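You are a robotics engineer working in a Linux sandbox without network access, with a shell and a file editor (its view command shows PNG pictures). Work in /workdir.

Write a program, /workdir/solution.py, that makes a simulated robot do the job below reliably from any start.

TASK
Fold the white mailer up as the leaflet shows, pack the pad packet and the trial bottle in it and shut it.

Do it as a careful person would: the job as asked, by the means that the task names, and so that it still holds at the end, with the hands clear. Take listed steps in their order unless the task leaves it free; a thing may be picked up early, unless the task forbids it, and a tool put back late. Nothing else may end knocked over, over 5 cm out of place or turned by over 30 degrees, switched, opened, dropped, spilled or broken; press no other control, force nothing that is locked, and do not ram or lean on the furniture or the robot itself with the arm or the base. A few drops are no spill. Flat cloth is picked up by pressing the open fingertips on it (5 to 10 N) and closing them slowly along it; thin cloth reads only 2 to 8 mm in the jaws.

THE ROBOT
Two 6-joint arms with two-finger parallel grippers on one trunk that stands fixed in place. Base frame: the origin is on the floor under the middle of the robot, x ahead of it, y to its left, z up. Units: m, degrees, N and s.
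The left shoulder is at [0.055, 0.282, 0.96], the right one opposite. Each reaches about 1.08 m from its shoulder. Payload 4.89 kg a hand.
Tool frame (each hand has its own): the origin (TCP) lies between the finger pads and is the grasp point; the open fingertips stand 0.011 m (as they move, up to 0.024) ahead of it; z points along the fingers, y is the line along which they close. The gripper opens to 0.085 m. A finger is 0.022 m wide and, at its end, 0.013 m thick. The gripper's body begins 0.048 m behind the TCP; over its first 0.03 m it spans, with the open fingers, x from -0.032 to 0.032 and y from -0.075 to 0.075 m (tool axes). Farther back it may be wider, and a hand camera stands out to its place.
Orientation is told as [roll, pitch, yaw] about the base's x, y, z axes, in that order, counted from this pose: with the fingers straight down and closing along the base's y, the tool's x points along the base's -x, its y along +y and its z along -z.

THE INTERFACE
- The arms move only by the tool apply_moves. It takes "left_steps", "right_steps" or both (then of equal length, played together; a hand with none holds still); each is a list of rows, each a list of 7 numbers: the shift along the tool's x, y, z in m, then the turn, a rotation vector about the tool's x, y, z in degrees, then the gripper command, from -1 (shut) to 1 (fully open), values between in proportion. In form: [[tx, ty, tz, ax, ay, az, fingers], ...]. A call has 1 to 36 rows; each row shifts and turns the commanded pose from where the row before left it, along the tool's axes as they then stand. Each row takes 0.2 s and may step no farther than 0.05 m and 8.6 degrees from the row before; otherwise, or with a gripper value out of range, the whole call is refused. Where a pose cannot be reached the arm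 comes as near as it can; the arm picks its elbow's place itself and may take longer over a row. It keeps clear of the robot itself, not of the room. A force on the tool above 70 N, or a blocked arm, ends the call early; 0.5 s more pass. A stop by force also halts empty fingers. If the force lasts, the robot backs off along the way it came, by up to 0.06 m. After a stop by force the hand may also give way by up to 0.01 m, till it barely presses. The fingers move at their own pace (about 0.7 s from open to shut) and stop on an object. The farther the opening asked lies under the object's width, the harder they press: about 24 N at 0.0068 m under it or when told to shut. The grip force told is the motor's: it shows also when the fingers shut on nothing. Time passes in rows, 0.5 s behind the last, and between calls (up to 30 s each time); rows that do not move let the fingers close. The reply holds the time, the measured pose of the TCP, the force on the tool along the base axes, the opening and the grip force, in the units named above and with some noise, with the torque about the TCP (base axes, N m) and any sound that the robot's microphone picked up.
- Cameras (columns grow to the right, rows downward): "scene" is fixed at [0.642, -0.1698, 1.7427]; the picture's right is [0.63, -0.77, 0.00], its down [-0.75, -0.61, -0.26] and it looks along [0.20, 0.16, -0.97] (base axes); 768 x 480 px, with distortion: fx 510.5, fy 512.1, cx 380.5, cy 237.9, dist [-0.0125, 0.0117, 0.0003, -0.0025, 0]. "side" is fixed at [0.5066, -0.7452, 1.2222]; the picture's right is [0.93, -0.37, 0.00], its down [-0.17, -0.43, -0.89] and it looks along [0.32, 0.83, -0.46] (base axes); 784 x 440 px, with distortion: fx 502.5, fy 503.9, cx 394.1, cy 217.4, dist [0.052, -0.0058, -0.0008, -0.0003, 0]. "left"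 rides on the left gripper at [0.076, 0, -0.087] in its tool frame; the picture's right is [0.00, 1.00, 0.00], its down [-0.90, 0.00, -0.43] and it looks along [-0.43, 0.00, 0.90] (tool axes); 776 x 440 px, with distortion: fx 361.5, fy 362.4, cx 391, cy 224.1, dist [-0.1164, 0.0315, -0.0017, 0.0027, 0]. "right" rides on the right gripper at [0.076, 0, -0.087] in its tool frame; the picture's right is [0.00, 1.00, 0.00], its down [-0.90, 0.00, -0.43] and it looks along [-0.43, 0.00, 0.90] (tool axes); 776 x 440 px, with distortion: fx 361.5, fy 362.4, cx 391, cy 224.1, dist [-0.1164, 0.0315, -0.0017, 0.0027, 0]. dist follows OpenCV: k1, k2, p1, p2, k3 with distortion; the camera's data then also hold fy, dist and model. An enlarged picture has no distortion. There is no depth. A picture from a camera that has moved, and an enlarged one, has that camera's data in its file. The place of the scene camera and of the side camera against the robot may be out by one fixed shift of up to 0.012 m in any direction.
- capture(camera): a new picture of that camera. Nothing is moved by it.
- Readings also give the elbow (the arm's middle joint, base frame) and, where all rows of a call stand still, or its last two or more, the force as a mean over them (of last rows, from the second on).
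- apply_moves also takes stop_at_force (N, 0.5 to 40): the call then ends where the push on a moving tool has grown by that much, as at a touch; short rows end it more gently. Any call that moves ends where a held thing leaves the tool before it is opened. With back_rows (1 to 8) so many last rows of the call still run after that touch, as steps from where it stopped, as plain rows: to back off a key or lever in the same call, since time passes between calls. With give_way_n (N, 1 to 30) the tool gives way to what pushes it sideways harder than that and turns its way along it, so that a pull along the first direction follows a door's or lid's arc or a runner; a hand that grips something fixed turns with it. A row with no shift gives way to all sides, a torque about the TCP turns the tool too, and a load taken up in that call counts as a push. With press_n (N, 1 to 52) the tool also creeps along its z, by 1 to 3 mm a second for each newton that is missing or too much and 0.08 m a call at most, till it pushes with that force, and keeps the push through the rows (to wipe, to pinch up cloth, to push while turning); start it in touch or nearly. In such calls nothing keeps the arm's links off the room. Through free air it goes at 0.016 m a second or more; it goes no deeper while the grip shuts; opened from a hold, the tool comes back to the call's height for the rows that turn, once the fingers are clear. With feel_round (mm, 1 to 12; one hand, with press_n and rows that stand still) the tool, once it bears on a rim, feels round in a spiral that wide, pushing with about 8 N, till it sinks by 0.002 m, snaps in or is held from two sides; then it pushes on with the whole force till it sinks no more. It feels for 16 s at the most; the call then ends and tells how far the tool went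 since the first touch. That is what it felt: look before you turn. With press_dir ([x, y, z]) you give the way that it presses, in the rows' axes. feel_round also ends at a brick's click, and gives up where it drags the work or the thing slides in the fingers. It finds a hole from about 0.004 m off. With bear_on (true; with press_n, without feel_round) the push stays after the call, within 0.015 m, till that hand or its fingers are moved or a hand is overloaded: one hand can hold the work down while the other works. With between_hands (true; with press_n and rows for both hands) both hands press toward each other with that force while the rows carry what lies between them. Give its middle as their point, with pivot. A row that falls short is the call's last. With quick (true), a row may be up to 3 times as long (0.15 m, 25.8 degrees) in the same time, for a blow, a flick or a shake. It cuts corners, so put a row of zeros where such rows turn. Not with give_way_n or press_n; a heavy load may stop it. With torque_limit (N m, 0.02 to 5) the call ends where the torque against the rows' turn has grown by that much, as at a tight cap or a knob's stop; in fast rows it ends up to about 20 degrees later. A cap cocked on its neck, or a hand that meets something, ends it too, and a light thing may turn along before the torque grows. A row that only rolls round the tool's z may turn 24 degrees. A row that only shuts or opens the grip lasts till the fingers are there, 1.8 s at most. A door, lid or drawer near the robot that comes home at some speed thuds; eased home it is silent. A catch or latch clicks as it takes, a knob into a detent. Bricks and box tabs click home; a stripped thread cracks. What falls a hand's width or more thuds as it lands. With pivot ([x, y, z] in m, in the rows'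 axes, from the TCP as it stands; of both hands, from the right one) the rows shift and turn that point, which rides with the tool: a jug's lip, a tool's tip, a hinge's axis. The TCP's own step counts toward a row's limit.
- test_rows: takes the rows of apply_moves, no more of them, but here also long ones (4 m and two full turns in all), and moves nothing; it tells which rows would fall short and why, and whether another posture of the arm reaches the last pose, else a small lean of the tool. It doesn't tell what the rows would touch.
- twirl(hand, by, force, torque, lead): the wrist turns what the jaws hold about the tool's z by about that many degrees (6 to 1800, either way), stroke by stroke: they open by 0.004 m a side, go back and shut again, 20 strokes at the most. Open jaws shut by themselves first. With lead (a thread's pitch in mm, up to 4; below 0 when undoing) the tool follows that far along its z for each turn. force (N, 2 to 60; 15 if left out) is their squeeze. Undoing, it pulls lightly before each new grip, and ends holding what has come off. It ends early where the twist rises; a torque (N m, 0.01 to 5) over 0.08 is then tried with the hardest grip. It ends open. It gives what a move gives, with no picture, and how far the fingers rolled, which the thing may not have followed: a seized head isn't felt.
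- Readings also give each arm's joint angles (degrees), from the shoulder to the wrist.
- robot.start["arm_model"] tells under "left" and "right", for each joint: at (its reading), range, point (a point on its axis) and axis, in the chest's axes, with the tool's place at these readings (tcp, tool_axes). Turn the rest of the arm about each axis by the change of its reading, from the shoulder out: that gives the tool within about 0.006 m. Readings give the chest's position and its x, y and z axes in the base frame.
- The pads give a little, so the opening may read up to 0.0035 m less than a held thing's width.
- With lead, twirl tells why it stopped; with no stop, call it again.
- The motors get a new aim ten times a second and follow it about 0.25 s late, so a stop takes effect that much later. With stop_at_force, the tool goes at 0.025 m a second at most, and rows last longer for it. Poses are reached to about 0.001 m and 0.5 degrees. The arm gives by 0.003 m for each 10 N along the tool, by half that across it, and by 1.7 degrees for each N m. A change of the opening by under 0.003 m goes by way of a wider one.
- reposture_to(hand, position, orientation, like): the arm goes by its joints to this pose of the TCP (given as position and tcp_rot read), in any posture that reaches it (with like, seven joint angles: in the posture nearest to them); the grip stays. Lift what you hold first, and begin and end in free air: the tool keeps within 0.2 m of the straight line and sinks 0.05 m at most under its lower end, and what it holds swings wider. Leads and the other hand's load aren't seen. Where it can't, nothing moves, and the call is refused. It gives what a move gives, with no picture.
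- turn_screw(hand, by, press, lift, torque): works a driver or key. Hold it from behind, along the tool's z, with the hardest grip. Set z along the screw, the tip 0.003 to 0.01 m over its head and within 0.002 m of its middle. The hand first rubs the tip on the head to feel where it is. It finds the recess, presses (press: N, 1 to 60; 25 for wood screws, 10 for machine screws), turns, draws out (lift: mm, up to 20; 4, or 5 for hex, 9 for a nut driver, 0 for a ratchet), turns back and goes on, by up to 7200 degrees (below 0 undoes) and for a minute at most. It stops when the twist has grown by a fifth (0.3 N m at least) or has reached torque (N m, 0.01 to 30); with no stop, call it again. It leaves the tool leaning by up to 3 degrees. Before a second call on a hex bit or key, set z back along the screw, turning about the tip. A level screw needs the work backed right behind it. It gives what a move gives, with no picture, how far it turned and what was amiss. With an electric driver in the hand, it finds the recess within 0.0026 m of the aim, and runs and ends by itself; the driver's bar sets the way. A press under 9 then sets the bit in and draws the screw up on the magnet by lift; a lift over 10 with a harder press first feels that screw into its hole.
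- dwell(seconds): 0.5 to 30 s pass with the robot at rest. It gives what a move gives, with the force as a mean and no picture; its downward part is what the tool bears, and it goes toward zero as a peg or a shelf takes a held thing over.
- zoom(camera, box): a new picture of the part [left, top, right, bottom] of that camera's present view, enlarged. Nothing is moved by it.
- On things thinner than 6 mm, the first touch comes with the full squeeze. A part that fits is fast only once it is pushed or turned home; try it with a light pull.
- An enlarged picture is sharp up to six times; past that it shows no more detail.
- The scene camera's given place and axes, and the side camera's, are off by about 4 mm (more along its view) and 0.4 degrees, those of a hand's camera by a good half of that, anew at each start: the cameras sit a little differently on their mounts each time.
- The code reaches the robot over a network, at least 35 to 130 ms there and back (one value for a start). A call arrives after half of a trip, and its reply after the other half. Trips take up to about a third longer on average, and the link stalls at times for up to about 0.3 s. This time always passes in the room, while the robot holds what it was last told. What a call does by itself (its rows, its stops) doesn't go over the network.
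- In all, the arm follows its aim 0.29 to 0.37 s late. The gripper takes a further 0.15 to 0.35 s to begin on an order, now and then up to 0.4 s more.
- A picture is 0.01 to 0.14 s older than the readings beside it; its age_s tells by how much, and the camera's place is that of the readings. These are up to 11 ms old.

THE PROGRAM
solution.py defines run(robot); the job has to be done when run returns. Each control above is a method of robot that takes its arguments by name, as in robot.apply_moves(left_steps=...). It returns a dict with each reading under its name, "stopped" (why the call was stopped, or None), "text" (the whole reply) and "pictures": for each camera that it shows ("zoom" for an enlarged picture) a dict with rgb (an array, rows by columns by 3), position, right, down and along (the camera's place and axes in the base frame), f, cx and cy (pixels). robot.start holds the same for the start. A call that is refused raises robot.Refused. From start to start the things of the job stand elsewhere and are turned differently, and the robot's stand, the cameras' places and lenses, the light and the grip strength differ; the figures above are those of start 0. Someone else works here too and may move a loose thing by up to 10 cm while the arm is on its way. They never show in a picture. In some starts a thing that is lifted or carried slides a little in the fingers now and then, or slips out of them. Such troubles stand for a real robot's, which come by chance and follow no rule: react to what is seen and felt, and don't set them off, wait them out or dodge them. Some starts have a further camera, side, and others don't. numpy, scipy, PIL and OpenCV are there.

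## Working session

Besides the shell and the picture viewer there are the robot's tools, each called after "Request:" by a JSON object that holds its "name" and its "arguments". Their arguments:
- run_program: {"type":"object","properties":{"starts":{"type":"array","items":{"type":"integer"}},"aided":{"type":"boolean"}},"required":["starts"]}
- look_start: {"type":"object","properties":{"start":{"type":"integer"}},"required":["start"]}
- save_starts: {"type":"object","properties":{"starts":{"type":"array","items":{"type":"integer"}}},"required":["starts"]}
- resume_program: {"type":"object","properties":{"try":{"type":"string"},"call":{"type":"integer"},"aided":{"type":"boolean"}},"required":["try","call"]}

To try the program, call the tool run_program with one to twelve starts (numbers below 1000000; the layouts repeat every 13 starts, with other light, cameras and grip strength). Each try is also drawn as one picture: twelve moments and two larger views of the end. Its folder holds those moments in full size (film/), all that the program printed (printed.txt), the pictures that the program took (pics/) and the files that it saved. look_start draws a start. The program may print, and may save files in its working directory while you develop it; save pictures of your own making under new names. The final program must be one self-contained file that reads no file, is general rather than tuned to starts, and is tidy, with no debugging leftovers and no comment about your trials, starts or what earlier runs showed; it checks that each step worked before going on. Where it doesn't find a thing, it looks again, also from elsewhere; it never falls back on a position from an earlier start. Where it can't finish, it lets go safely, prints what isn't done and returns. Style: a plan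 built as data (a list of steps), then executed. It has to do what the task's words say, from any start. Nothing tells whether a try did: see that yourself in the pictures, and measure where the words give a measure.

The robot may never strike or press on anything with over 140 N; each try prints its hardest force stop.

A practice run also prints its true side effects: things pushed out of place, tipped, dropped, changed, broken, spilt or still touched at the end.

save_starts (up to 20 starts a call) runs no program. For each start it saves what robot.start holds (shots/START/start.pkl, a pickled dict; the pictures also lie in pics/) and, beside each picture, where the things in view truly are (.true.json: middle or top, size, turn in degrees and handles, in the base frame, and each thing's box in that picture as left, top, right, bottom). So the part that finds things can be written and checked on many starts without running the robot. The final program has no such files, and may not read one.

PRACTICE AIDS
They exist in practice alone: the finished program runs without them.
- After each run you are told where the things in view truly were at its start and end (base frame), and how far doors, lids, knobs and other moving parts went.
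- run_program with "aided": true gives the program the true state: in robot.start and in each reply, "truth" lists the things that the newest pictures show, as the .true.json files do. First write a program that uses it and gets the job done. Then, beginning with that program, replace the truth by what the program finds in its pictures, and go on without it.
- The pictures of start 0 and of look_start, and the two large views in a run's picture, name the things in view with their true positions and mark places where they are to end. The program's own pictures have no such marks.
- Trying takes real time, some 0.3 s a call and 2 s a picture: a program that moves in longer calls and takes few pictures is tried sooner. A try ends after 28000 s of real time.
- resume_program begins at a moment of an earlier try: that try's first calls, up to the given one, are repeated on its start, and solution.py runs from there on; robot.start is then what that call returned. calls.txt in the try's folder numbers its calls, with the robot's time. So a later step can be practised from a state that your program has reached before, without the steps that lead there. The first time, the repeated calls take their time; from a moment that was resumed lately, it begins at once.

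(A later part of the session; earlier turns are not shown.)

```bash
cd /workdir; ls; wc src/*.py; cat mk.sh
```

```text
__pycache__
dev.py
ex.py
exp.py
fits
harness.py
lg.sh
lsim.py
mk.sh
mont.py
pics
runs
shots
solution.py
src
src_v56
src_v59
start0
states
states2
steps.py
sum.py
t1.py
t2.py
t3.py
tmp
vis.py
work.py
  194   897  6866 src/a_base.py
  228  1526 12312 src/b_vision.py
  128   633  5670 src/c_arms.py
   52   344  2691 src/d_align.py
  128   938  6422 src/e_poses.py
  694  3801 35931 src/f_job.py
   51   284  2415 src/g_plan.py
 1475  8423 72307 total
#!/bin/sh
# mk.sh final | dev [stop] [trace dict]
cd /workdir; cat src/*.py > work.py; cp work.py solution.py
if [ "$1" = dev ]; then echo "STOP=${2:-99}" >> solution.py; echo "TRACE={$3}" >> solution.py; cat harness.py >> solution.py; fi
python3 -m pyflakes work.py 2>/dev/null; python3 -c "import work"
```

```bash
cd /workdir; cat src/f_job.py
```

```text
# ---------------------------------------------------------------- the job

PLACE_SPREAD = {"x": 12, "y": 12, "yaw": 4}
MOUNT_SPREAD = {(camera, i): (shift if i < 3 else tilt) for i in range(6)
                for camera, shift, tilt in (("scene", 8, 0.4), ("left", 3, 0.25), ("right", 3, 0.25))}
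GRIP_HEIGHT, GRIP_OFFSET = 10.5, 14
TIPPED = 16
TIPPING_DEPTH, STANDING_DEPTH = 12, 95


def require(condition, complaint):
    if not condition:
        raise Trouble(complaint)


class Job:
    """The steps of the job. The state holds what is known of the mailer and the cameras."""

    def __init__(self, robot):
        self.arms = Arms(robot)
        self.state = {"x": 0, "y": 0, "z": TABLE_GUESS, "yaw": 0}
        self.bench = None
        self.holder = None
        self.goods = {}

    @property
    def box(self):
        return frame_of(self.state)

    @property
    def edge(self):
        return self.bench.point((0, -WORK_DEPTH, 0))

    # Looking

    def overview(self, x=480):
        """Draw both hands back out of the scene camera's view, and take pictures."""
        room = Frame(x, 0, self.state["z"], -90)
        self.arms.together({hand: [self.aloft(hand), room.pose((s * 420, 0, 320), width=FULL_OPENING)]
                            for hand, s in SIDE.items()})
        return self.arms.capture("scene", *SIDE)

    def aloft(self, hand, pose=None):
        """A pose (else the hand's own) lifted above all that stands on the table, and kept in reach."""
        pose = pose or self.arms.aim[hand]
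        out = from_shoulder(hand, pose.point)
        pose = pose.moved(-unit(out) * max(0, np.linalg.norm(out) - 835))
        return pose.raised(max(0, self.state["z"] + 255 - pose.point[2]))

    def locate(self, pictures, spread, yaws):
        """Update the mailer's place from pictures, also trying other places in case it has moved.
        Once it has walls, some are in shade or hidden by a hand, and less of its outline shows."""
        if self.holder:
            sure, enough = 0.6, 0.2
            guesses = ({**self.state, "y": self.state["y"] + slide} for slide in (-15, 15, -35, 35))
        else:
            sure, enough = (0.6, 0.35) if self.state.get("front wall") else (0.75, 0.5)
            guesses = (search_mailer(picture, self.state, yaws) for picture in pictures)
        fits = [fit_mailer(pictures, self.state, spread)]
        while fits[-1][1] < sure and (guess := next(guesses, None)):
            fits.append(fit_mailer(pictures, guess, spread, (16, 12, 8, 5, 2.5, 1.5)))
        state, fit = max(fits, key=lambda result: result[1])
        if fit >= enough:
            self.state = state
        return fit >= enough

    def look(self, *hands, hinges=(), v=0):
        """Find the mailer anew with the scene camera and these hands' cameras; gives the pictures."""
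        spread = {**PLACE_SPREAD, **{name: 8 for name in hinges}}
        if self.holder:
            self.follow_pinch()
            spread.update({"x": 0.2, "yaw": 1})
        for v in (v, -70 - v):
            self.arms.together({hand: [watch_pose(self.box if self.state.get("front wall") else self.bench, hand, v)]
                                for hand in hands})
            pictures = self.arms.capture("scene", *hands)
            if self.locate(pictures, spread, self.state["yaw"] + span(-60, 60, 3)):
                return pictures
        raise Trouble("the mailer is not seen in the shape it should have")

    def follow_pinch(self):
        """Bring the mailer's place in line with the hand that holds its front wall."""
        pinch = self.arms.measured(self.holder)
        shift = self.box.way(0, self.box.local(pinch.point + pinch.axes[:, 2] * fingertip_lead(0))[1] + HALF_DEPTH, 0)
        self.state["x"] += shift[0]
        self.state["y"] += shift[1]

    def survey(self):
        """Find the blank and the table's edge."""
        for x in (480, 600):
            pictures = self.overview(x)
            if self.locate(pictures, {**PLACE_SPREAD, **MOUNT_SPREAD, "z": 10}, span(-180, 177, 3)):
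                if self.find_bench(pictures):
                    return
        raise Trouble("the blank or the table's edge is not seen")

    def find_bench(self, pictures):
        """Set the frame in which the blank is to lie, with its front wall out over the table's edge."""
        edge = find_edge(pictures, self.state)
        if edge:
            self.bench = Frame(edge[0] + WORK_DEPTH, 0, self.state["z"], edge[1] - 90)
        return bool(edge)

    def calibrate(self):
        """Feel the table's height, then fit the cameras' mounting errors to several views of the blank.
        That counts only if the blank has lain still meanwhile."""
        arms = self.arms
        views = [lambda hand: self.bench.pose((SIDE[hand] * 160, 20, 130), width=FULL_OPENING),
                 lambda hand: self.bench.pose((SIDE[hand] * 330, -80, 320), width=FULL_OPENING),
                 lambda hand: watch_pose(self.bench, hand, 60)]
        for _ in range(3):
            self.look(*SIDE)
            self.feel_table()
            before, pictures = self.state, []
            for view in views:
                arms.together({hand: [view(hand)] for hand in SIDE})
                pictures += arms.capture(*SIDE) + (arms.capture("scene") if view is views[1] else [])
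            self.state = {key: value for key, value in before.items() if key not in MOUNT_SPREAD}
            if self.locate(pictures, {**PLACE_SPREAD, **MOUNT_SPREAD}, [self.state["yaw"]]):
                latest = fit_mailer(pictures[-2:], self.state, PLACE_SPREAD)[0]
                if shift_between(before, self.state) < 8 and shift_between(latest, self.state) < 3:
                    require(self.find_bench(pictures[-2:]) or self.find_bench(pictures), "the table's edge is lost")
                    return
            self.state = before
        raise Trouble("the views of the blank do not agree")

    def feel_table(self):
        """Set the table's height by a light touch on the blank."""
        arms = self.arms
        hand = "left" if self.bench.local(self.box.point(BALANCE_POINT))[0] < 0 else "right"
        spots = [spot for spot in self.box.point(pressing_spots()) if self.bench.local(spot)[1] > 50 - WORK_DEPTH]
        spot = min(spots, key=lambda spot: reach_of(hand, spot))
        touch = self.bench.pose(self.bench.local(spot), camera=outward(hand))
        arms.move(hand, touch.raised(60), touch.raised(12))
        arms.move(hand, *[touch.raised(12)] * 12, press_n=4)
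        require(arms.force(hand)[2] > 2, "the table is not felt under the blank")
        self.state["z"] += (arms.measured(hand).point - touch.point)[2] - CARD
        arms.move(hand, touch.raised(130))

    # The things to be packed

    def find(self, name):
        """Look for a thing on the table, from other places too if need be; gives the pictures that show it."""
        for x in (480, 600):
            pictures = self.overview(x)
            for picture in pictures:
                seen = find_goods(picture, self.state)
                if name in seen:
                    self.goods[name] = seen[name]
                    return pictures
        return None

    def hand_for(self, name):
        return "left" if self.goods[name].origin[1] > self.box.origin[1] else "right"

    def grasp_way(self, name):
        """The fingers' direction for a grasp: straight down, or leaning out where that is too far."""
        out = from_shoulder(self.hand_for(name), self.goods[name].origin)
        lean = np.clip((np.linalg.norm(out) - 880) / 4.5, 0, 30)
        return sin(lean) * unit(out) - cos(lean) * UP

    def pick(self, name):
        """Grasp a thing across its middle and lift it; gives the hand and the pose it grasped in."""
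        arms = self.arms
        for _ in range(5):
            hand, thing = self.hand_for(name), self.goods[name]
            grasp = self.grasp_pose(name)
            arms.move(hand, self.aloft(hand), self.aloft(hand, grasp).opened(FULL_OPENING),
                      grasp.raised(60).opened(FULL_OPENING))
            seen = find_goods(arms.capture(hand)[0], self.state)
            if name not in seen:
                require(self.find(name), f"the {name} is not seen")
                continue
            self.goods[name] = seen[name]
            if np.linalg.norm(seen[name].origin - thing.origin) > 20:
                continue
            grasp = self.grasp_pose(name)
            arms.move(hand, grasp.raised(25).opened(FULL_OPENING))
            if not arms.move(hand, grasp.opened(FULL_OPENING), step=8, stop_at_force=8):
                arms.grip(hand, 0)
                arms.move(hand, grasp.raised(25).opened(0))
                if self.holds(hand, name):
                    return hand, grasp
                self.lower(hand, grasp)
                arms.grip(hand, FULL_OPENING)
        raise Trouble(f"the {name} is not grasped")

    def grasp_pose(self, name):
        """Across a thing, toward the end that will lie at the front: that keeps the hand off the lid."""
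        thing = self.goods[name]
        camera = min((1, 0, 0), (-1, 0, 0), key=lambda end: thing.way(*end)[0])
        tip = UP * GRIP_HEIGHT + vec(*camera) * GRIP_OFFSET
        return thing.pose(tip, self.grasp_way(name) @ thing.axes, camera, GOODS[name][1])

    def holds(self, hand, name):
        return abs(self.arms.width(hand) - GOODS[name][1]) < 5

    def lower(self, hand, pose):
        """Lower a held thing to the pose or until it touches; gives how far above the pose it ends."""
        self.arms.move(hand, pose.raised(-1).opened(0), step=5, stop_at_force=5)
        return self.arms.measured(hand).point[2] - pose.point[2]

    def release(self, hand, name):
        self.arms.grip(hand, GOODS[name][1] + 6)
        self.arms.move(hand, self.arms.aim[hand].raised(110), step=25)

    def in_the_way(self, name):
        place = self.goods[name].origin
        return (abs(self.bench.local(place)[0]) < 340 or self.grasp_way(name)[2] > -1
                or np.linalg.norm(place - self.box.point(BALANCE_POINT)) < 320)

    def put_aside(self, name):
        """Move a thing to a free spot at the side if it is in the way of the blank or hard to reach."""
        for _ in range(5):
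            pictures = self.find(name)
            require(pictures, f"the {name} is not seen")
            if not self.in_the_way(name):
                return
            spot = self.free_spot(name, pictures)
            hand, grasp = self.pick(name)
            thing = self.goods[name]
            spot = Frame(*spot, thing.yaw + wrap(2 * (self.bench.yaw + 90 - thing.yaw)) / 2)
            pose = Pose(spot.point(thing.local(grasp.point)), spot.axes @ thing.axes.T @ grasp.axes, 0)
            self.arms.move(hand, grasp.raised(35).opened(0), pose.raised(35), step=30)
            self.lower(hand, pose)
            self.release(hand, name)
        raise Trouble(f"the {name} is still in the way")

    def free_spot(self, name, pictures):
        """The nearest spot of bare table on the thing's side that is out of the way and easy to reach."""
        hand, place = self.hand_for(name), self.goods[name].origin
        bare = np.max([picture.from_above(picture.brown, self.state["z"], self.state) for picture in pictures], 0)
        cv2.circle(bare, tuple(int(i) for i in (place[:2] - MAP_CORNER)[::-1] / MAP_CELL), 70 // MAP_CELL, 1, -1)
        room = cv2.distanceTransform((cv2.medianBlur(bare, 5) > 0.5).astype(np.uint8), cv2.DIST_L2, 5) * MAP_CELL
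        spots = [self.bench.point((SIDE[hand] * u, v, 0)) for u in range(380, 520, 20) for v in range(40, 260, 20)]
        spots = [spot for spot in spots if room[tuple(((spot[:2] - MAP_CORNER) / MAP_CELL).astype(int))] > 75
                 and reach_of(hand, spot) < 860 and np.linalg.norm(spot - self.box.point(BALANCE_POINT)) > 345]
        require(spots, f"there is no free spot for the {name}")
        return min(spots, key=lambda spot: np.linalg.norm(spot - place))

    def filled_halves(self):
        """The halves of the open box in which something lies, each named by the hand on its side."""
        _, *pictures = self.look(*SIDE, hinges=["back wall"])
        return [OTHER[picture.camera] for picture in pictures
                if detail_inside(picture, self.state, OTHER[picture.camera]) > 0.055]

    def pack(self, name):
        """Carry a thing into the open box until it is seen there, or has gone from the table into it."""
        before = filled = self.filled_halves()
        for attempt in range(6):
            if not self.find(name):
                require(attempt and filled, f"the {name} is not seen")
                return
            if self.grasp_way(name)[2] > -1:
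                self.put_aside(name)
            self.carry_in(name, filled)
            filled = self.filled_halves()
            if len(filled) > len(before):
                return
        raise Trouble(f"the {name} does not go into the box")

    def carry_in(self, name, filled):
        """Lay a thing from front to back in a free half of the box. If it catches, put it back on the table."""
        arms, width = self.arms, GOODS[name][1]
        hand, grasp = self.pick(name)
        s = SIDE[OTHER[hand] if filled == [hand] else hand]
        tip = (s * (61 - width / 2), 1.5 - GRIP_OFFSET, CARD + GRIP_HEIGHT + width / 2 * sin(9))

        def over_box(height, ahead=0, aside=0):
            pose = self.box.pose(tip, (s * sin(9), 0, -cos(9)), width=width).opened(0)
            return pose.moved(self.box.way(SIDE[hand] * aside, -ahead, height))

        arms.move(hand, grasp.raised(30).opened(0), over_box(30, 20, 220), step=30)
        before = self.state
        self.look(OTHER[hand], hinges=["back wall"])
        if shift_between(before, self.state) < 7:
            self.state = before
        if self.holds(hand, name):
            way_in = [over_box(72, 20, 190), over_box(72, 20), over_box(72)]
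            arms.move(hand, *way_in, step=30)
            if self.holds(hand, name) and self.lower(hand, over_box(0)) < GOODS_HEIGHT + 5:
                self.release(hand, name)
                return
            arms.move(hand, *way_in[::-1], step=30)
        if self.holds(hand, name):
            arms.move(hand, grasp.raised(30).opened(0), step=30)
            self.lower(hand, grasp)
        self.release(hand, name)

    # The blank

    def align(self):
        """Drag the blank until it lies square, with its front wall out over the table's edge."""
        arms, bench = self.arms, self.bench
        for _ in range(12):
            self.look(*SIDE)
            u, v, _ = bench.local(self.box.origin)
            if abs(u) < 25 and abs(v) < 6 and abs(wrap(self.box.yaw - bench.yaw)) < 2.5:
                return
            paths = plan_drag(self.box, bench, [thing.origin for thing in self.goods.values()])
            require(paths, "the blank lies where it can't be dragged")
            line = paths[1] - paths[0]
            poses = {hand: [bench.pose((tip.real, tip.imag, -4), camera=vec(way.real, way.imag, 0) * SIDE[hand])
< truncated lines 304-411 >
        tipping = [turn(self.bench.way(1, 0, 0), angle) for angle in span(0, TIPPED, 2)]
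        self.look(hand, hinges=["back wall"])
        for tries_left in (2, 1, 0):
            level = arms.aim[holder]
            arms.move(holder, *[level.swung(self.edge, rotation) for rotation in tipping])
            box = self.box.swung(self.edge, tipping[-1])
            self.nudge_lid(box, hand)
            self.raise_side(box, hand)
            clicked = self.lock_side(box, hand)
            arms.move(holder, *[level.swung(self.edge, rotation) for rotation in tipping[::-1]])
            self.check_pinch(holder)
            stands = self.stays_folded(hand, dict.fromkeys(walls, 90), dict(zip(walls, (50, 35, 60))))
            if stands and (clicked or not tries_left):
                return
        raise Trouble(f"the {hand} side wall springs open")

    def nudge_lid(self, box, hand):
        """Push the standing lid forward, against the friction in the back wall's crease."""
        def finger(angle, u):
            return standing_lid_pose(box, hand, angle, u)

        self.arms.move(hand, finger(90, 200), finger(60, 185), finger(60, 120))
        self.arms.move(hand, finger(97, 120), step=15)
        self.arms.move(hand, finger(70, 120), finger(70, 200), step=20)

    def raise_side(self, box, hand):
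        """Lift a side panel from under its corner, and catch it upright between the open fingers."""
        arms = self.arms

        def finger(*values):
            return inner_finger_pose(box, hand, *values)

        under = finger(245, -24, 48, 0, -47, 0.45)
        arms.move(hand, under.raised(150), under.raised(45))
        require(not arms.move(hand, under, step=6, stop_at_force=8), "the table's edge is in the way")
        arms.move(hand, finger(202, -24, 48, 0, -47, 0.45), step=20)
        arms.move(hand, finger(200, -10, 48, 0, -46, 0.45), finger(198, 16, 48, 0, -43, 0.3),
                  finger(194, 38, 48, 0, -28, 0.1), finger(182, 58, 45, 0), step=8)
        arms.move(hand, *[finger(178 - 0.6 * w, 62 + 0.55 * w, 45 + w / 5.6, w) for w in span(0, 56, 7)], step=12)
        arms.move(hand, finger(115, 103, 55, 56), finger(85, 104, 55, 56),
                  outer_finger_pose(box, hand, 50, 55, 56), step=8)

    def lock_side(self, box, hand):
        """Fold the inner wall down over the ears, close the fingers on the double wall and drag it down.
        Tell whether its tabs clicked home."""
        arms = self.arms
        arms.heard = ""
        for values in ((56, 80, 48), (56, 63, 30), (58, 50, 12), (62, 42, 0)):
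            arms.move(hand, astride_pose(box, hand, *values), step=5, bend=5)
        arms.move(hand, outer_finger_pose(box, hand, 42, 0, 30), outer_finger_pose(box, hand, 13, 0, 30), step=8)
        squeeze = outer_finger_pose(box, hand, 13, 0, RIDGE).opened(3)
        arms.move(hand, *[outer_finger_pose(box, hand, 13, 0, w) for w in (24, 20, 16, 13, 10)], *[squeeze] * 3)
        squeeze = squeeze.moved(box.way(arms.force(hand) @ box.way(1, 0, 0) / STIFFNESS, 0, 0))
        arms.move(hand, squeeze, squeeze.backed(-16), squeeze.backed(-9), step=2)
        self.let_go(hand)
        return "click" in arms.heard

    def hand_over(self, giver):
        """The other hand takes over the front wall."""
        arms, taker = self.arms, OTHER[giver]
        pinch = front_wall_pose(self.box, taker, u=48).opened(30)
        arms.move(taker, pinch.backed(90).moved(self.box.way(SIDE[taker] * 80, 0, 40)), pinch.backed(70))
        arms.move(taker, pinch, step=20)
        arms.grip(taker, 0)
        self.check_pinch(taker)
        self.let_go(giver)
        self.holder = taker
        self.look(giver, hinges=["back wall"])

    def let_go(self, hand):
        """Open a pinch on a wall and draw the hand up and out to the side."""
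        arms = self.arms
        arms.grip(hand, 30)
        if hand == self.holder:
            self.holder = None
        arms.move(hand, arms.aim[hand].backed(30), step=10)
        require(np.linalg.norm(arms.force(hand)) < 4, "the fingers are caught in the box")
        clear = arms.aim[hand].backed(50)
        arms.move(hand, clear, clear.moved(self.box.way(SIDE[hand] * 120, 0, 60)))

    # The lid

    def lid(self, angle=None):
        """The lid raised by that angle, or else standing in line with the back wall."""
        standing = 179 - self.state["back wall"]
        angle = standing if angle is None else angle
        return Lid(self.box, angle, np.interp(angle, (55, standing), (89, self.state["back wall"])))

    def steady_box(self, hand):
        """Take hold of that hand's side wall."""
        arms, s = self.arms, SIDE[hand]
        for _ in range(3):
            self.look(*SIDE, hinges=["back wall"])
            hold = self.box.pose((s * 83, -22, 42), (0, sin(30), -cos(30)), width=RIDGE).opened(30)
            arms.move(hand, hold.backed(60).moved(self.box.way(s * 100, -20, 70)), hold.backed(45))
            if not arms.move(hand, hold, step=5, stop_at_force=6) and 4 < arms.grip(hand, 2) < 10:
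                return
            self.let_go(hand)
        raise Trouble(f"the {hand} side wall is not grasped")

    def crease_wing(self, hand):
        """Sweep a wing of the standing lid round, so that it stays half folded."""
        arms, wing = self.arms, f"{hand} wing"
        for _ in range(2):
            self.look(hand, hinges=["back wall"])
            sweep = [self.lid().wing_pose(hand, fold) for fold in (*span(-25, 115, 10), *span(115, 55, 12))]
            arms.move(hand, sweep[0].backed(90))
            arms.move(hand, *sweep, sweep[-1].backed(90), step=20)
            if self.stays_folded(hand, {wing: 58}, {wing: 0}, -70):
                return
        raise Trouble(f"the {wing} does not stay folded")

    def take_lid(self):
        """The right hand folds its wing flat and pinches it to the lid."""
        arms = self.arms
        for _ in range(3):
            lid = self.lid()
            ready = lid.pinch_pose("right", 36, 125, 90, 6)
            arms.move("right", ready.backed(60), ready)
            arms.move("right", lid.pinch_pose("right", 36, 70, 62, 3), lid.pinch_pose("right", 36), step=10)
            arms.move("right", *[lid.pinch_pose("right", width) for width in (30, 24, 18, 13, 9, 5.5)])
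            if 3 < arms.grip("right", 0) < 8:
                return
            arms.grip("right", 36)
            arms.move("right", ready, ready.backed(60), step=15)
            self.look("right", hinges=["back wall"])
        raise Trouble("the lid and its right wing are not grasped")

    def swing_lid(self, first, last, left_pose=None):
        """The right hand swings the lid, while the left hand keeps its pose on it if it has one."""
        lids = [self.lid(angle) for angle in span(first, last, 3)]
        routes = {"right": [lid.pinch_pose("right").opened(0) for lid in lids]}
        if left_pose:
            routes["left"] = [left_pose(lid) for lid in lids]
        self.arms.together(routes)
        require(3 < self.arms.width("right") < 8, "the lid has slipped out of the fingers")

    def stands_as(self, angle, folded, sprung):
        """Look from above, with the lid raised by angle, that a flap of it does not stand out as sprung."""
        self.arms.move("left", self.aloft("left"), self.box.pose((-45, 0, 255), camera=outward("left"), width=60))
        self.state.update({"lid": 180 - angle - self.state["back wall"], "right wing": 90, **folded})
        return paper_share(*self.arms.capture("left"), self.state, sprung, self.edge[0]) < 0.5

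    def tuck_wings(self):
        """Hold the left wing folded in until the lowered lid has both wings inside the side walls."""
        arms, lid = self.arms, self.lid()
        sweep = [lid.wing_pose("left", fold, 30, 72) for fold in span(20, 100, 10)]
        for _ in range(3):
            arms.move("left", sweep[0].backed(70))
            arms.move("left", *sweep, step=20)
            self.swing_lid(lid.angle, LID_HALFWAY, lambda lid: lid.wing_pose("left", 100, 30, 72))
            arms.move("left", *[arms.aim["left"].backed(distance) for distance in (7, 14, 20, 80)])
            if self.stands_as(LID_HALFWAY, {"left wing": 88}, {"left wing": 55}):
                return
            arms.move("left", watch_pose(self.box, "left"))
            self.swing_lid(LID_HALFWAY, lid.angle)
        raise Trouble("the left wing does not go in")

    def crease_flap(self):
        """Sweep the flap round, so that it stays half folded."""
        arms, lid = self.arms, self.lid(LID_HALFWAY)
        sweep = [lid.flap_pose("left", fold) for fold in (*span(-15, 118, 8), *span(118, 55, 12))]
        arms.move("left", sweep[0].raised(50))
        arms.move("left", *sweep, sweep[-1].raised(70), step=15)

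    def release_lid(self):
        """Crease the lid's hinge so that it rests half open, and let go of it."""
        arms, lid = self.arms, self.lid(LID_RESTING)
        self.swing_lid(LID_HALFWAY, LID_AJAR)
        self.swing_lid(LID_AJAR, LID_RESTING)
        arms.move("right", *[lid.pinch_pose("right", width) for width in (9, 13, 18, 24, 30, 36, 36)])
        clear = lid.pinch_pose("right", 36, 125, 100)
        arms.move("right", lid.pinch_pose("right", 36, 85, 72), clear, clear.backed(60), step=12)
        self.state.update({"back wall": 89, "lid": 91 - LID_RESTING, "flap": 62})

    def spread_wing(self):
        """Reach in under the lid and push the right wing, which the pinch has folded too far, out to its wall."""
        arms = self.arms
        self.see_lid()
        inside, spread = (self.box.pose((u, -22, 92), (sin(12), cos(12), -0.2), (-sin(20), 0, cos(20)))
                          for u in (35, 66))
        before = inside.backed(90)
        aside = before.moved(self.box.way(-170, 0, 110))
        arms.move("left", aside, before)
        arms.move("left", inside, step=20)
        arms.move("left", spread, step=5)
        arms.move("left", inside, before, step=20)
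        arms.move("left", aside)

    def see_lid(self):
        """Find the box and its half open lid; gives the angle by which that is raised."""
        self.look(*SIDE, hinges=["lid", "flap"])
        require(35 < 91 - self.state["lid"] < 68, "the lid does not rest half open")
        require(self.state["flap"] > 25, "the flap does not stay folded")
        return 91 - self.state["lid"]

    def tuck_flap(self):
        """The right hand pinches the flap under and lowers the lid until it is inside the front wall.
        The left hand meanwhile keeps the box from sliding back."""
        arms = self.arms
        for _ in range(3):
            angle = self.see_lid()
            backing = backing_pose(self.box, "left")
            behind = backing.moved(self.box.way(0, 12, 0))
            folds = span(self.state["flap"] - 12, FLAP_UNDER, 12)
            angles = np.interp(folds, (folds[0], 80), (angle + 2, min(angle, LID_HALFWAY)))
            pinch = [self.lid(angle).ridge_pose("right", fold) for angle, fold in zip(angles, folds)]
            arms.move("left", behind.backed(110), behind.backed(40))
            arms.move("left", behind, backing, step=10)
            arms.move("right", pinch[0].raised(50))
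            arms.move("right", *[pose for pose in pinch for _ in range(2)], step=15)
            lids = [self.lid(angle) for angle in span(angles[-1], LID_AJAR, 3)]
            landed = arms.move("right", *[lid.ridge_pose("right", FLAP_UNDER) for lid in lids], stop_at_force=7)
            if not landed:
                arms.move("right", *[lids[-1].press_pose("right", width) for width in (38, 44, 50, 56, 62, 68, 68)])
            arms.move("left", behind, behind.backed(110), watch_pose(self.box, "left"))
            self.state.update({"lid": 91 - LID_AJAR, "flap": 100})
            if not landed and paper_share(*arms.capture("right"), self.state, {"flap": 60}, self.edge[0]) < 0.5:
                return
            clear = self.lid(65).press_pose("right")
            arms.move("right", clear, clear.backed(70), step=10)
            self.state.update({"lid": 91 - LID_HALFWAY, "flap": 65})
        raise Trouble("the flap does not go in")

    def press_lid(self):
        """Press the lid down until it stays shut."""
        arms = self.arms
        for first in (LID_AJAR, LID_HALFWAY, LID_HALFWAY):
            presses = [self.lid(angle).press_pose("right") for angle in span(first, -2.5, 3)]
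            arms.move("right", presses[0])
            arms.move("right", *presses, stop_at_force=12)
            arms.move("right", arms.aim["right"].backed(120), step=20)
            if self.is_shut():
                return
        raise Trouble("the lid does not stay down")

    def is_shut(self):
        """Look that the lid lies down and that none of its flaps stands out."""
        self.state.update({"back wall": 90, "lid": 90, "flap": 90})
        _, *pictures = self.look(*SIDE)
        return all(paper_share(picture, self.state, sprung, self.edge[0]) < 0.5 for picture in pictures
                   for sprung in ({"lid": 70}, {"flap": 30}, {f"{picture.camera} wing": 0}))

    def square_up(self):
        """Press the front and the back wall toward each other, which seats the lid."""
        arms = self.arms

        def finger(hand, v):
            s = SIDE[hand]
            return self.box.pose((0, s * v, 52), (-s * 0.5, 0, -1), (0, s, 0))

        for _ in range(3):
            arms.together({hand: [finger(hand, 85).backed(170), finger(hand, 85).raised(30)] for hand in SIDE})
            blocked = arms.together({hand: [finger(hand, 85)] for hand in SIDE}, step=5, stop_at_force=6)
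            if not blocked:
                arms.together({"left": [finger("left", 65.5)], "right": [finger("right", 72)]}, step=4)
                arms.move("right", finger("right", 62), step=2)
                arms.together({hand: [finger(hand, 85)] for hand in SIDE})
            arms.together({hand: [finger(hand, 85).backed(200)] for hand in SIDE})
            require(self.is_shut(), "the lid has come up")
            if not blocked:
                return
        raise Trouble("the box is not where it was seen")

    def withdraw(self):
        self.overview()

    def give_up(self):
        """Put down whatever is held, and take the hands away."""
        arms, holder = self.arms, self.holder
        for hand in SIDE:
            if hand != holder:
                if arms.aim[hand].width == 0 and arms.width(hand) > 30:
                    self.lower(hand, arms.aim[hand].raised(self.state["z"] - arms.aim[hand].point[2]))
                arms.grip(hand, min(arms.width(hand) + 15, FULL_OPENING))
                arms.move(hand, arms.aim[hand].backed(80), step=15)
        if holder:
            arms.move(holder, front_wall_pose(self.box, holder).raised(2), step=6, bend=2)
            self.slide_box(holder, STANDING_DEPTH)
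            self.let_go(holder)
        self.withdraw()
```

```bash
cd /workdir; ./mk.sh dev 99 "29:('scene',),30:('scene',)"; cat harness.py; sed -n 300,415p src/f_job.py
```

```text
# dev harness, appended to the program in dev builds
import sys as _sys, time as _time, pickle as _pk, glob as _glob, os as _os, traceback as _tb
_sys.path.insert(0,'/workdir')
np.set_printoptions(suppress=True,precision=1,legacy='1.25')
_SH={'left':'L','right':'R','front':'F','back':'B','outer':'o','inner':'i','wall':'w','top':'t','ear':'e','lid':'lid','wing':'wg','tuck':'tuck','flap':''}
class _Spy:
    def __init__(s,r): s.r=r; s.start=r.start; s.Refused=r.Refused; s.T={}; s.n=0; s.t=r.start['t']; s.trace=None
    def __getattr__(s,k):
        def f(**kw):
            r=getattr(s.r,k)(**kw); s.n+=1; s.t=r.get('t',s.t)
            tr=r.get('truth') or []
            if isinstance(tr,dict): tr=tr['things']
            if k=='capture':
                for t in tr: s.T[t['name']]=t
            if r.get('stopped'): print('   stop',s.n,r['stopped'][:110])
            if r.get('heard'): print('   heard',s.n,r['heard'])
            for q in r:
                if 'reach' in q: print('   ',q,r[q])
            if k=='apply_moves' and not r.get('stopped') and 'press_n' not in kw:
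                F=[np.array(r[h+'_ft_force']) for h in SIDE]
                if max(map(np.linalg.norm,F))>14: print('   force',s.n,*F)
            if k=='apply_moves' and s.trace:
                hs=[h for h in SIDE if h+'_steps' in kw]; box=s.job.box; s.T={}
                for c in s.trace if isinstance(s.trace,tuple) else hs[:1]: s.capture(camera=c)
                m=s.T.get('white mailer'); fr=_sys._getframe()
                while fr and not isinstance(fr.f_locals.get('self'),Job): fr=fr.f_back
                print('  .%d L%d'%(s.n,fr.f_lineno if fr else 0),*[(h[0],np.round(box.axes.T@r[h+'_ft_force']),round(r[h+'_width']*1000,1)) for h in hs],*((box.local(np.array(m['centre'])*1000),round(wrap(m['yaw']-box.yaw),1),m['tilt']) if m else ()),_angles(s.T))
            return r
        return f
def _angles(T):
    return ' '.join(''.join(_SH[w] for w in n.split()[2:])+'=%.0f'%T[n]['now'] for n in sorted(T) if abs(T[n].get('now',0))>1.5)
def run(robot):
    import contextlib
    with open('log.txt','w',buffering=1) as f, contextlib.redirect_stdout(f): _run(robot)
    print(open('log.txt').read().strip().split('\n')[-1][:60],[l[:150] for l in open('log.txt') if l.startswith('FAILED')])
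def _run(robot,stop=globals().get('STOP',99)):
    from dev import Kin
    spy=_Spy(robot); spy.job=job=Job(spy); first=0; g=globals()
    st=_pk.load(open('/workdir/shots/0/start.pkl','rb')); kin={h:Kin(st,h) for h in SIDE}
    key=lambda r:np.r_[r['left_position'],r['right_position'],r['t']/3000]
    if robot.start['t']>0:
        S=[_pk.load(open(f,'rb')) for f in sorted(_glob.glob('/workdir/states2/*.pkl'),key=_os.path.getmtime)[::-1]]
        k,first,d,aim,n=min(S,key=lambda s:round(np.linalg.norm(s[0]-key(robot.start))/0.0002))
        print('resume at',first,np.linalg.norm(k-key(robot.start)))
        first=[p[0] for p in PLAN].index(first); spy.n=n
        job.__dict__.update({a:_load(b) for a,b in d.items()}); job.arms.aim={h:job.arms.measured(h).opened(p[2]).moved(-job.arms.force(h)/STIFFNESS*(np.linalg.norm(job.arms.force(h))>2.5)) for h,p in aim.items()}; job.arms.aim_weight=dict.fromkeys(SIDE,1)
    send=Arms.send
    def checked(self,paths,options):
        for h,p in paths.items():
            q=np.delete(self.reading[h+'_joint angles'],2)
            for j,b in enumerate(p):
                q,e=kin[h].ik(b.point/1000,b.axes,q)
                pts=kin[h].fk(q)[2][3:]; edge=(job.bench.origin[0]-64)/1000 if job.bench else .59
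                c=np.hypot(np.maximum(0,edge-pts[:,0]),np.maximum(0,pts[:,2]-0.74)).min()
                if c<0.08: raise RuntimeError('WRIST LOW %s row %d c=%.3f'%(h,j,c))
                if e>0.004: raise RuntimeError('UNREACH %s row %d %s %s e=%.3f'%(h,j,b.point,q,e))
        return send(self,paths,options)
    Arms.send=checked
    fm,ps,fg=fit_mailer,paper_share,find_goods
    def fit(pics,state,spread,*a):
        s,q=fm(pics,state,spread,*a); m=spy.T.get('white mailer'); F=frame_of(s)
        err=(np.r_[-F.local(np.array(m['centre'])*1000)[:2],wrap(s['yaw']-m['yaw'])],'tilt',m['tilt']) if m else ''
        print('   fit #%d q=%.2f'%(spy.n,q),np.array([s[k] for k in('x','y','z','yaw')]),{k:round(s[k]) for k in spread if k in PANELS},'err',*err,'|',_angles(spy.T)); 
        return s,q
    loc=Job.locate
    def locate(self,pics,spread,yaws):
        _pk.dump(([(p.camera,p.data) for p in pics],self.state,spread,yaws,dict(spy.T),self.bench and _save(self.bench)),open('/workdir/fits/%f.pkl'%_time.time(),'wb'))
        return loc(self,pics,spread,yaws)
    Job.locate=locate
    def share(*a): r=ps(*a); print('   share %.2f'%r,a[0].camera,list(a[2])[0]); return r
    def goods(p,s):
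        r=fg(p,s)
        for n,f in r.items():
            t=spy.T.get(n)
            print('   saw',p.camera,n,f.origin[:2],*((((f.origin-np.array(t['centre'])*1000)@turn(UP,t['yaw']))[:2],round(wrap(2*(f.yaw-t['yaw']))/2,1)) if t else ()))
        return r
    di=detail_inside
    def det(*a): r=di(*a); print('   detail %.3f'%r,a[2]); return r
    g.update(detail_inside=det,fit_mailer=fit,paper_share=share,find_goods=goods)
    t0=_time.time()
    if first>=6 and 'fold and lock' not in PLAN[first][0]:
        pics=job.arms.capture('scene',*SIDE); job.locate(pics,{**PLACE_SPREAD,'back wall':8},job.state['yaw']+span(-30,30,3))
    for i,(task,step,*args) in list(enumerate(PLAN))[first:stop]:
        job.arms.wait(0.5); r=job.arms.reading
        _pk.dump((key(r),task,{a:_save(b) for a,b in job.__dict__.items() if a!='arms'},{h:tuple(p) for h,p in job.arms.aim.items()},spy.n),open('/workdir/states2/%d_%d_%f.pkl'%(i,spy.n,_time.time()),'wb'))
        print('== %d %s  call %d t=%.1f real=%.0f'%(i,task,spy.n,spy.t,_time.time()-t0),'drift',*[job.box.local(job.box.origin+job.arms.measured(h).point-job.arms.aim[h].point) for h in SIDE],'w %.1f %.1f'%(job.arms.width('left'),job.arms.width('right')))
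        spy.trace=globals().get('TRACE',{}).get(i)
        try: step(job,*args)
        except Exception as e:
            print('FAILED',repr(e),[(f.name,f.line[:70]) for f in _tb.extract_tb(e.__traceback__)[1:4]])
            for c in('scene','left','right'): spy.capture(camera=c)
            print(_angles(spy.T)); return
    print('END',_angles(spy.T),{n:job.box.local(np.array(spy.T[n]['centre'])*1000) for n in GOODS if n in spy.T})
def _save(b):
    if isinstance(b,Frame): return ('F',*b.origin,b.yaw)
    if isinstance(b,dict): return {k:_save(v) for k,v in b.items()}
    return b
def _load(b):
    if isinstance(b,tuple) and b and b[0]=='F': return Frame(*b[1:])
    if isinstance(b,dict): return {k:_load(v) for k,v in b.items()}
    return b
            paths = plan_drag(self.box, bench, [thing.origin for thing in self.goods.values()])
            require(paths, "the blank lies where it can't be dragged")
            line = paths[1] - paths[0]
            poses = {hand: [bench.pose((tip.real, tip.imag, -4), camera=vec(way.real, way.imag, 0) * SIDE[hand])
                            for tip, way in zip(path, line)] for hand, path in zip(SIDE, paths)}
            arms.together({hand: [poses[hand][0].raised(60), poses[hand][0].raised(10)] for hand in SIDE})
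            arms.together({hand: poses[hand][:1] for hand in SIDE}, step=4)
            arms.together(poses, step=30)
            arms.together({hand: [poses[hand][-1].raised(60)] for hand in SIDE})
        raise Trouble("the blank does not come to lie square")

    def pinch_front_wall(self):
        """The right hand takes the flat front wall where it sticks out over the edge."""
        arms = self.arms
        for _ in range(3):
            self.align()
            pinch = front_wall_pose(self.box, "right", elevation=20).opened(56)
            ready = pinch.moved(self.box.way(0, -60, 0))
            arms.move("right", ready.raised(100), ready)
            arms.move("right", pinch, step=20)
            if 0.8 < arms.grip("right", 0) < 4:
                return
            arms.grip("right", 56)
            arms.move("right", ready, ready.raised(100))
        raise Trouble("the front wall is not grasped")

    def raise_walls(self):
        """Roll the base over onto the pinned lid and back. That creases the back wall, which then
        stands by itself, and leaves the front wall upright in the right hand."""
        arms, box = self.arms, self.box
        pin = box.pose((-62, 195, 3), (0.6, 0.12, -1), outward("left"), offset=(6, 0, -5))
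        arms.move("left", pin.raised(60), pin.raised(8))
        arms.move("left", pin, step=4)
        over = [front_wall_pose(box, "right", roll, min(88, 20 + 0.75 * roll)) for roll in span(0, 135, 5.5)]
        arms.move("right", *over[:21])
        arms.move("left", pin.raised(30), pin.moved(box.way(-220, -40, 85)))
        arms.move("right", *over[21:], *[front_wall_pose(box, "right", roll, 88) for roll in span(135, 147, 2)])
        arms.wait(30)
        arms.move("right", *[front_wall_pose(box, "right", roll, np.interp(roll, (0, 70, 120), (90, 50, 88)))
                             for roll in span(147, 0, 5)])
        self.rest_box("right")
        self.holder = "right"
        self.state.update({"front wall": 90, "back wall": 68})
        self.look("left", hinges=["back wall"])
        require(self.state["back wall"] > 50, "the back wall does not stand")

    def rest_box(self, hand):
        """Set the height of the hand on the front wall so that the base lies level, without being pressed."""
        arms = self.arms
        for _ in range(8):
            arms.wait(0.5)
            excess = arms.force(hand)[2] - 2
            if abs(excess) < 1:
                break
            arms.move(hand, arms.aim[hand].raised(np.clip(excess / STIFFNESS, -1, 4)))
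        arms.move(hand, arms.aim[hand].raised(1.5))
        self.check_pinch(hand)

    def check_pinch(self, hand):
        require(0.8 < self.arms.width(hand) < 4, "the front wall has slipped out of the fingers")

    def stays_folded(self, hand, folded, sprung, v=0):
        """Look (from that far behind the middle) whether hinges stand as folded rather than as sprung back."""
        self.state.update(folded)
        _, picture = self.look(hand, hinges=["back wall"], v=v)
        if paper_share(picture, self.state, sprung, self.edge[0]) < 0.5:
            return True
        self.state.update(sprung)
        return False

    def fold_back_ear(self, hand):
        """Sweep the ear far round, so that it springs back to square."""
        arms, s = self.arms, SIDE[hand]
        for _ in range(2):
            box = self.box
            behind = back_ear_pose(box, hand, 0).moved(box.way(0, 28, 0))
            beside = behind.moved(box.way(s * 40, 0, 0))
            arms.move(hand, beside.moved(box.way(s * 50, -40, 160)), beside.raised(100), beside, behind)
            arms.move(hand, *[back_ear_pose(box, hand, angle) for angle in span(0, 163, 10)], step=15)
            arms.move(hand, *[back_ear_pose(box, hand, angle) for angle in span(163, 70, 12)],
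                      back_ear_pose(box, hand, 70).backed(60), step=20)
            arms.move(hand, standing_lid_pose(box, hand, 100, 185))
            if self.stays_folded(hand, {f"{hand} back ear": 84, "back wall": 80}, {f"{hand} back ear": 10}):
                return
        raise Trouble(f"the {hand} back ear does not stay folded")

    def fold_front_ear(self, hand):
        """Sweep the ear far round, so that it springs back to square."""
        arms = self.arms
        for _ in range(2):
            box = self.box
            arms.move(hand, front_ear_pose(box, hand, -20).raised(110),
                      *[front_ear_pose(box, hand, angle) for angle in span(-20, 163, 12)])
            arms.move(hand, *[front_ear_pose(box, hand, angle) for angle in span(163, 110, 12)],
                      front_ear_pose(box, hand, 110).raised(90), step=20)
            arms.move(hand, arms.aim[hand].moved(box.way(SIDE[hand] * 110, 0, 40)))
            if self.stays_folded(hand, {f"{hand} front ear": 85}, {f"{hand} front ear": 10}):
                return
        raise Trouble(f"the {hand} front ear does not stay folded")

    def slide_box(self, hand, depth):
        """The hand that holds the front wall slides the box until its middle is that far from the edge."""
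        shift = self.bench.way(0, depth - WORK_DEPTH - self.bench.local(self.box.origin)[1], 0)
        self.arms.move(hand, self.arms.aim[hand].moved(shift), step=6)
        self.check_pinch(hand)
        self.follow_pinch()

    def fold_side(self, hand):
        """Fold and lock a side wall. The box is tipped forward over the table's edge meanwhile: the lid's
        weight then keeps the back wall upright, and the back ear low enough to fit under the wall's top."""
        arms, holder = self.arms, OTHER[hand]
        walls = [f"{hand} {name}" for name in ("outer wall", "wall top", "inner wall", "front ear", "back ear")]
        tipping = [turn(self.bench.way(1, 0, 0), angle) for angle in span(0, TIPPED, 2)]
        self.look(hand, hinges=["back wall"])
        for tries_left in (2, 1, 0):
            level = arms.aim[holder]
```

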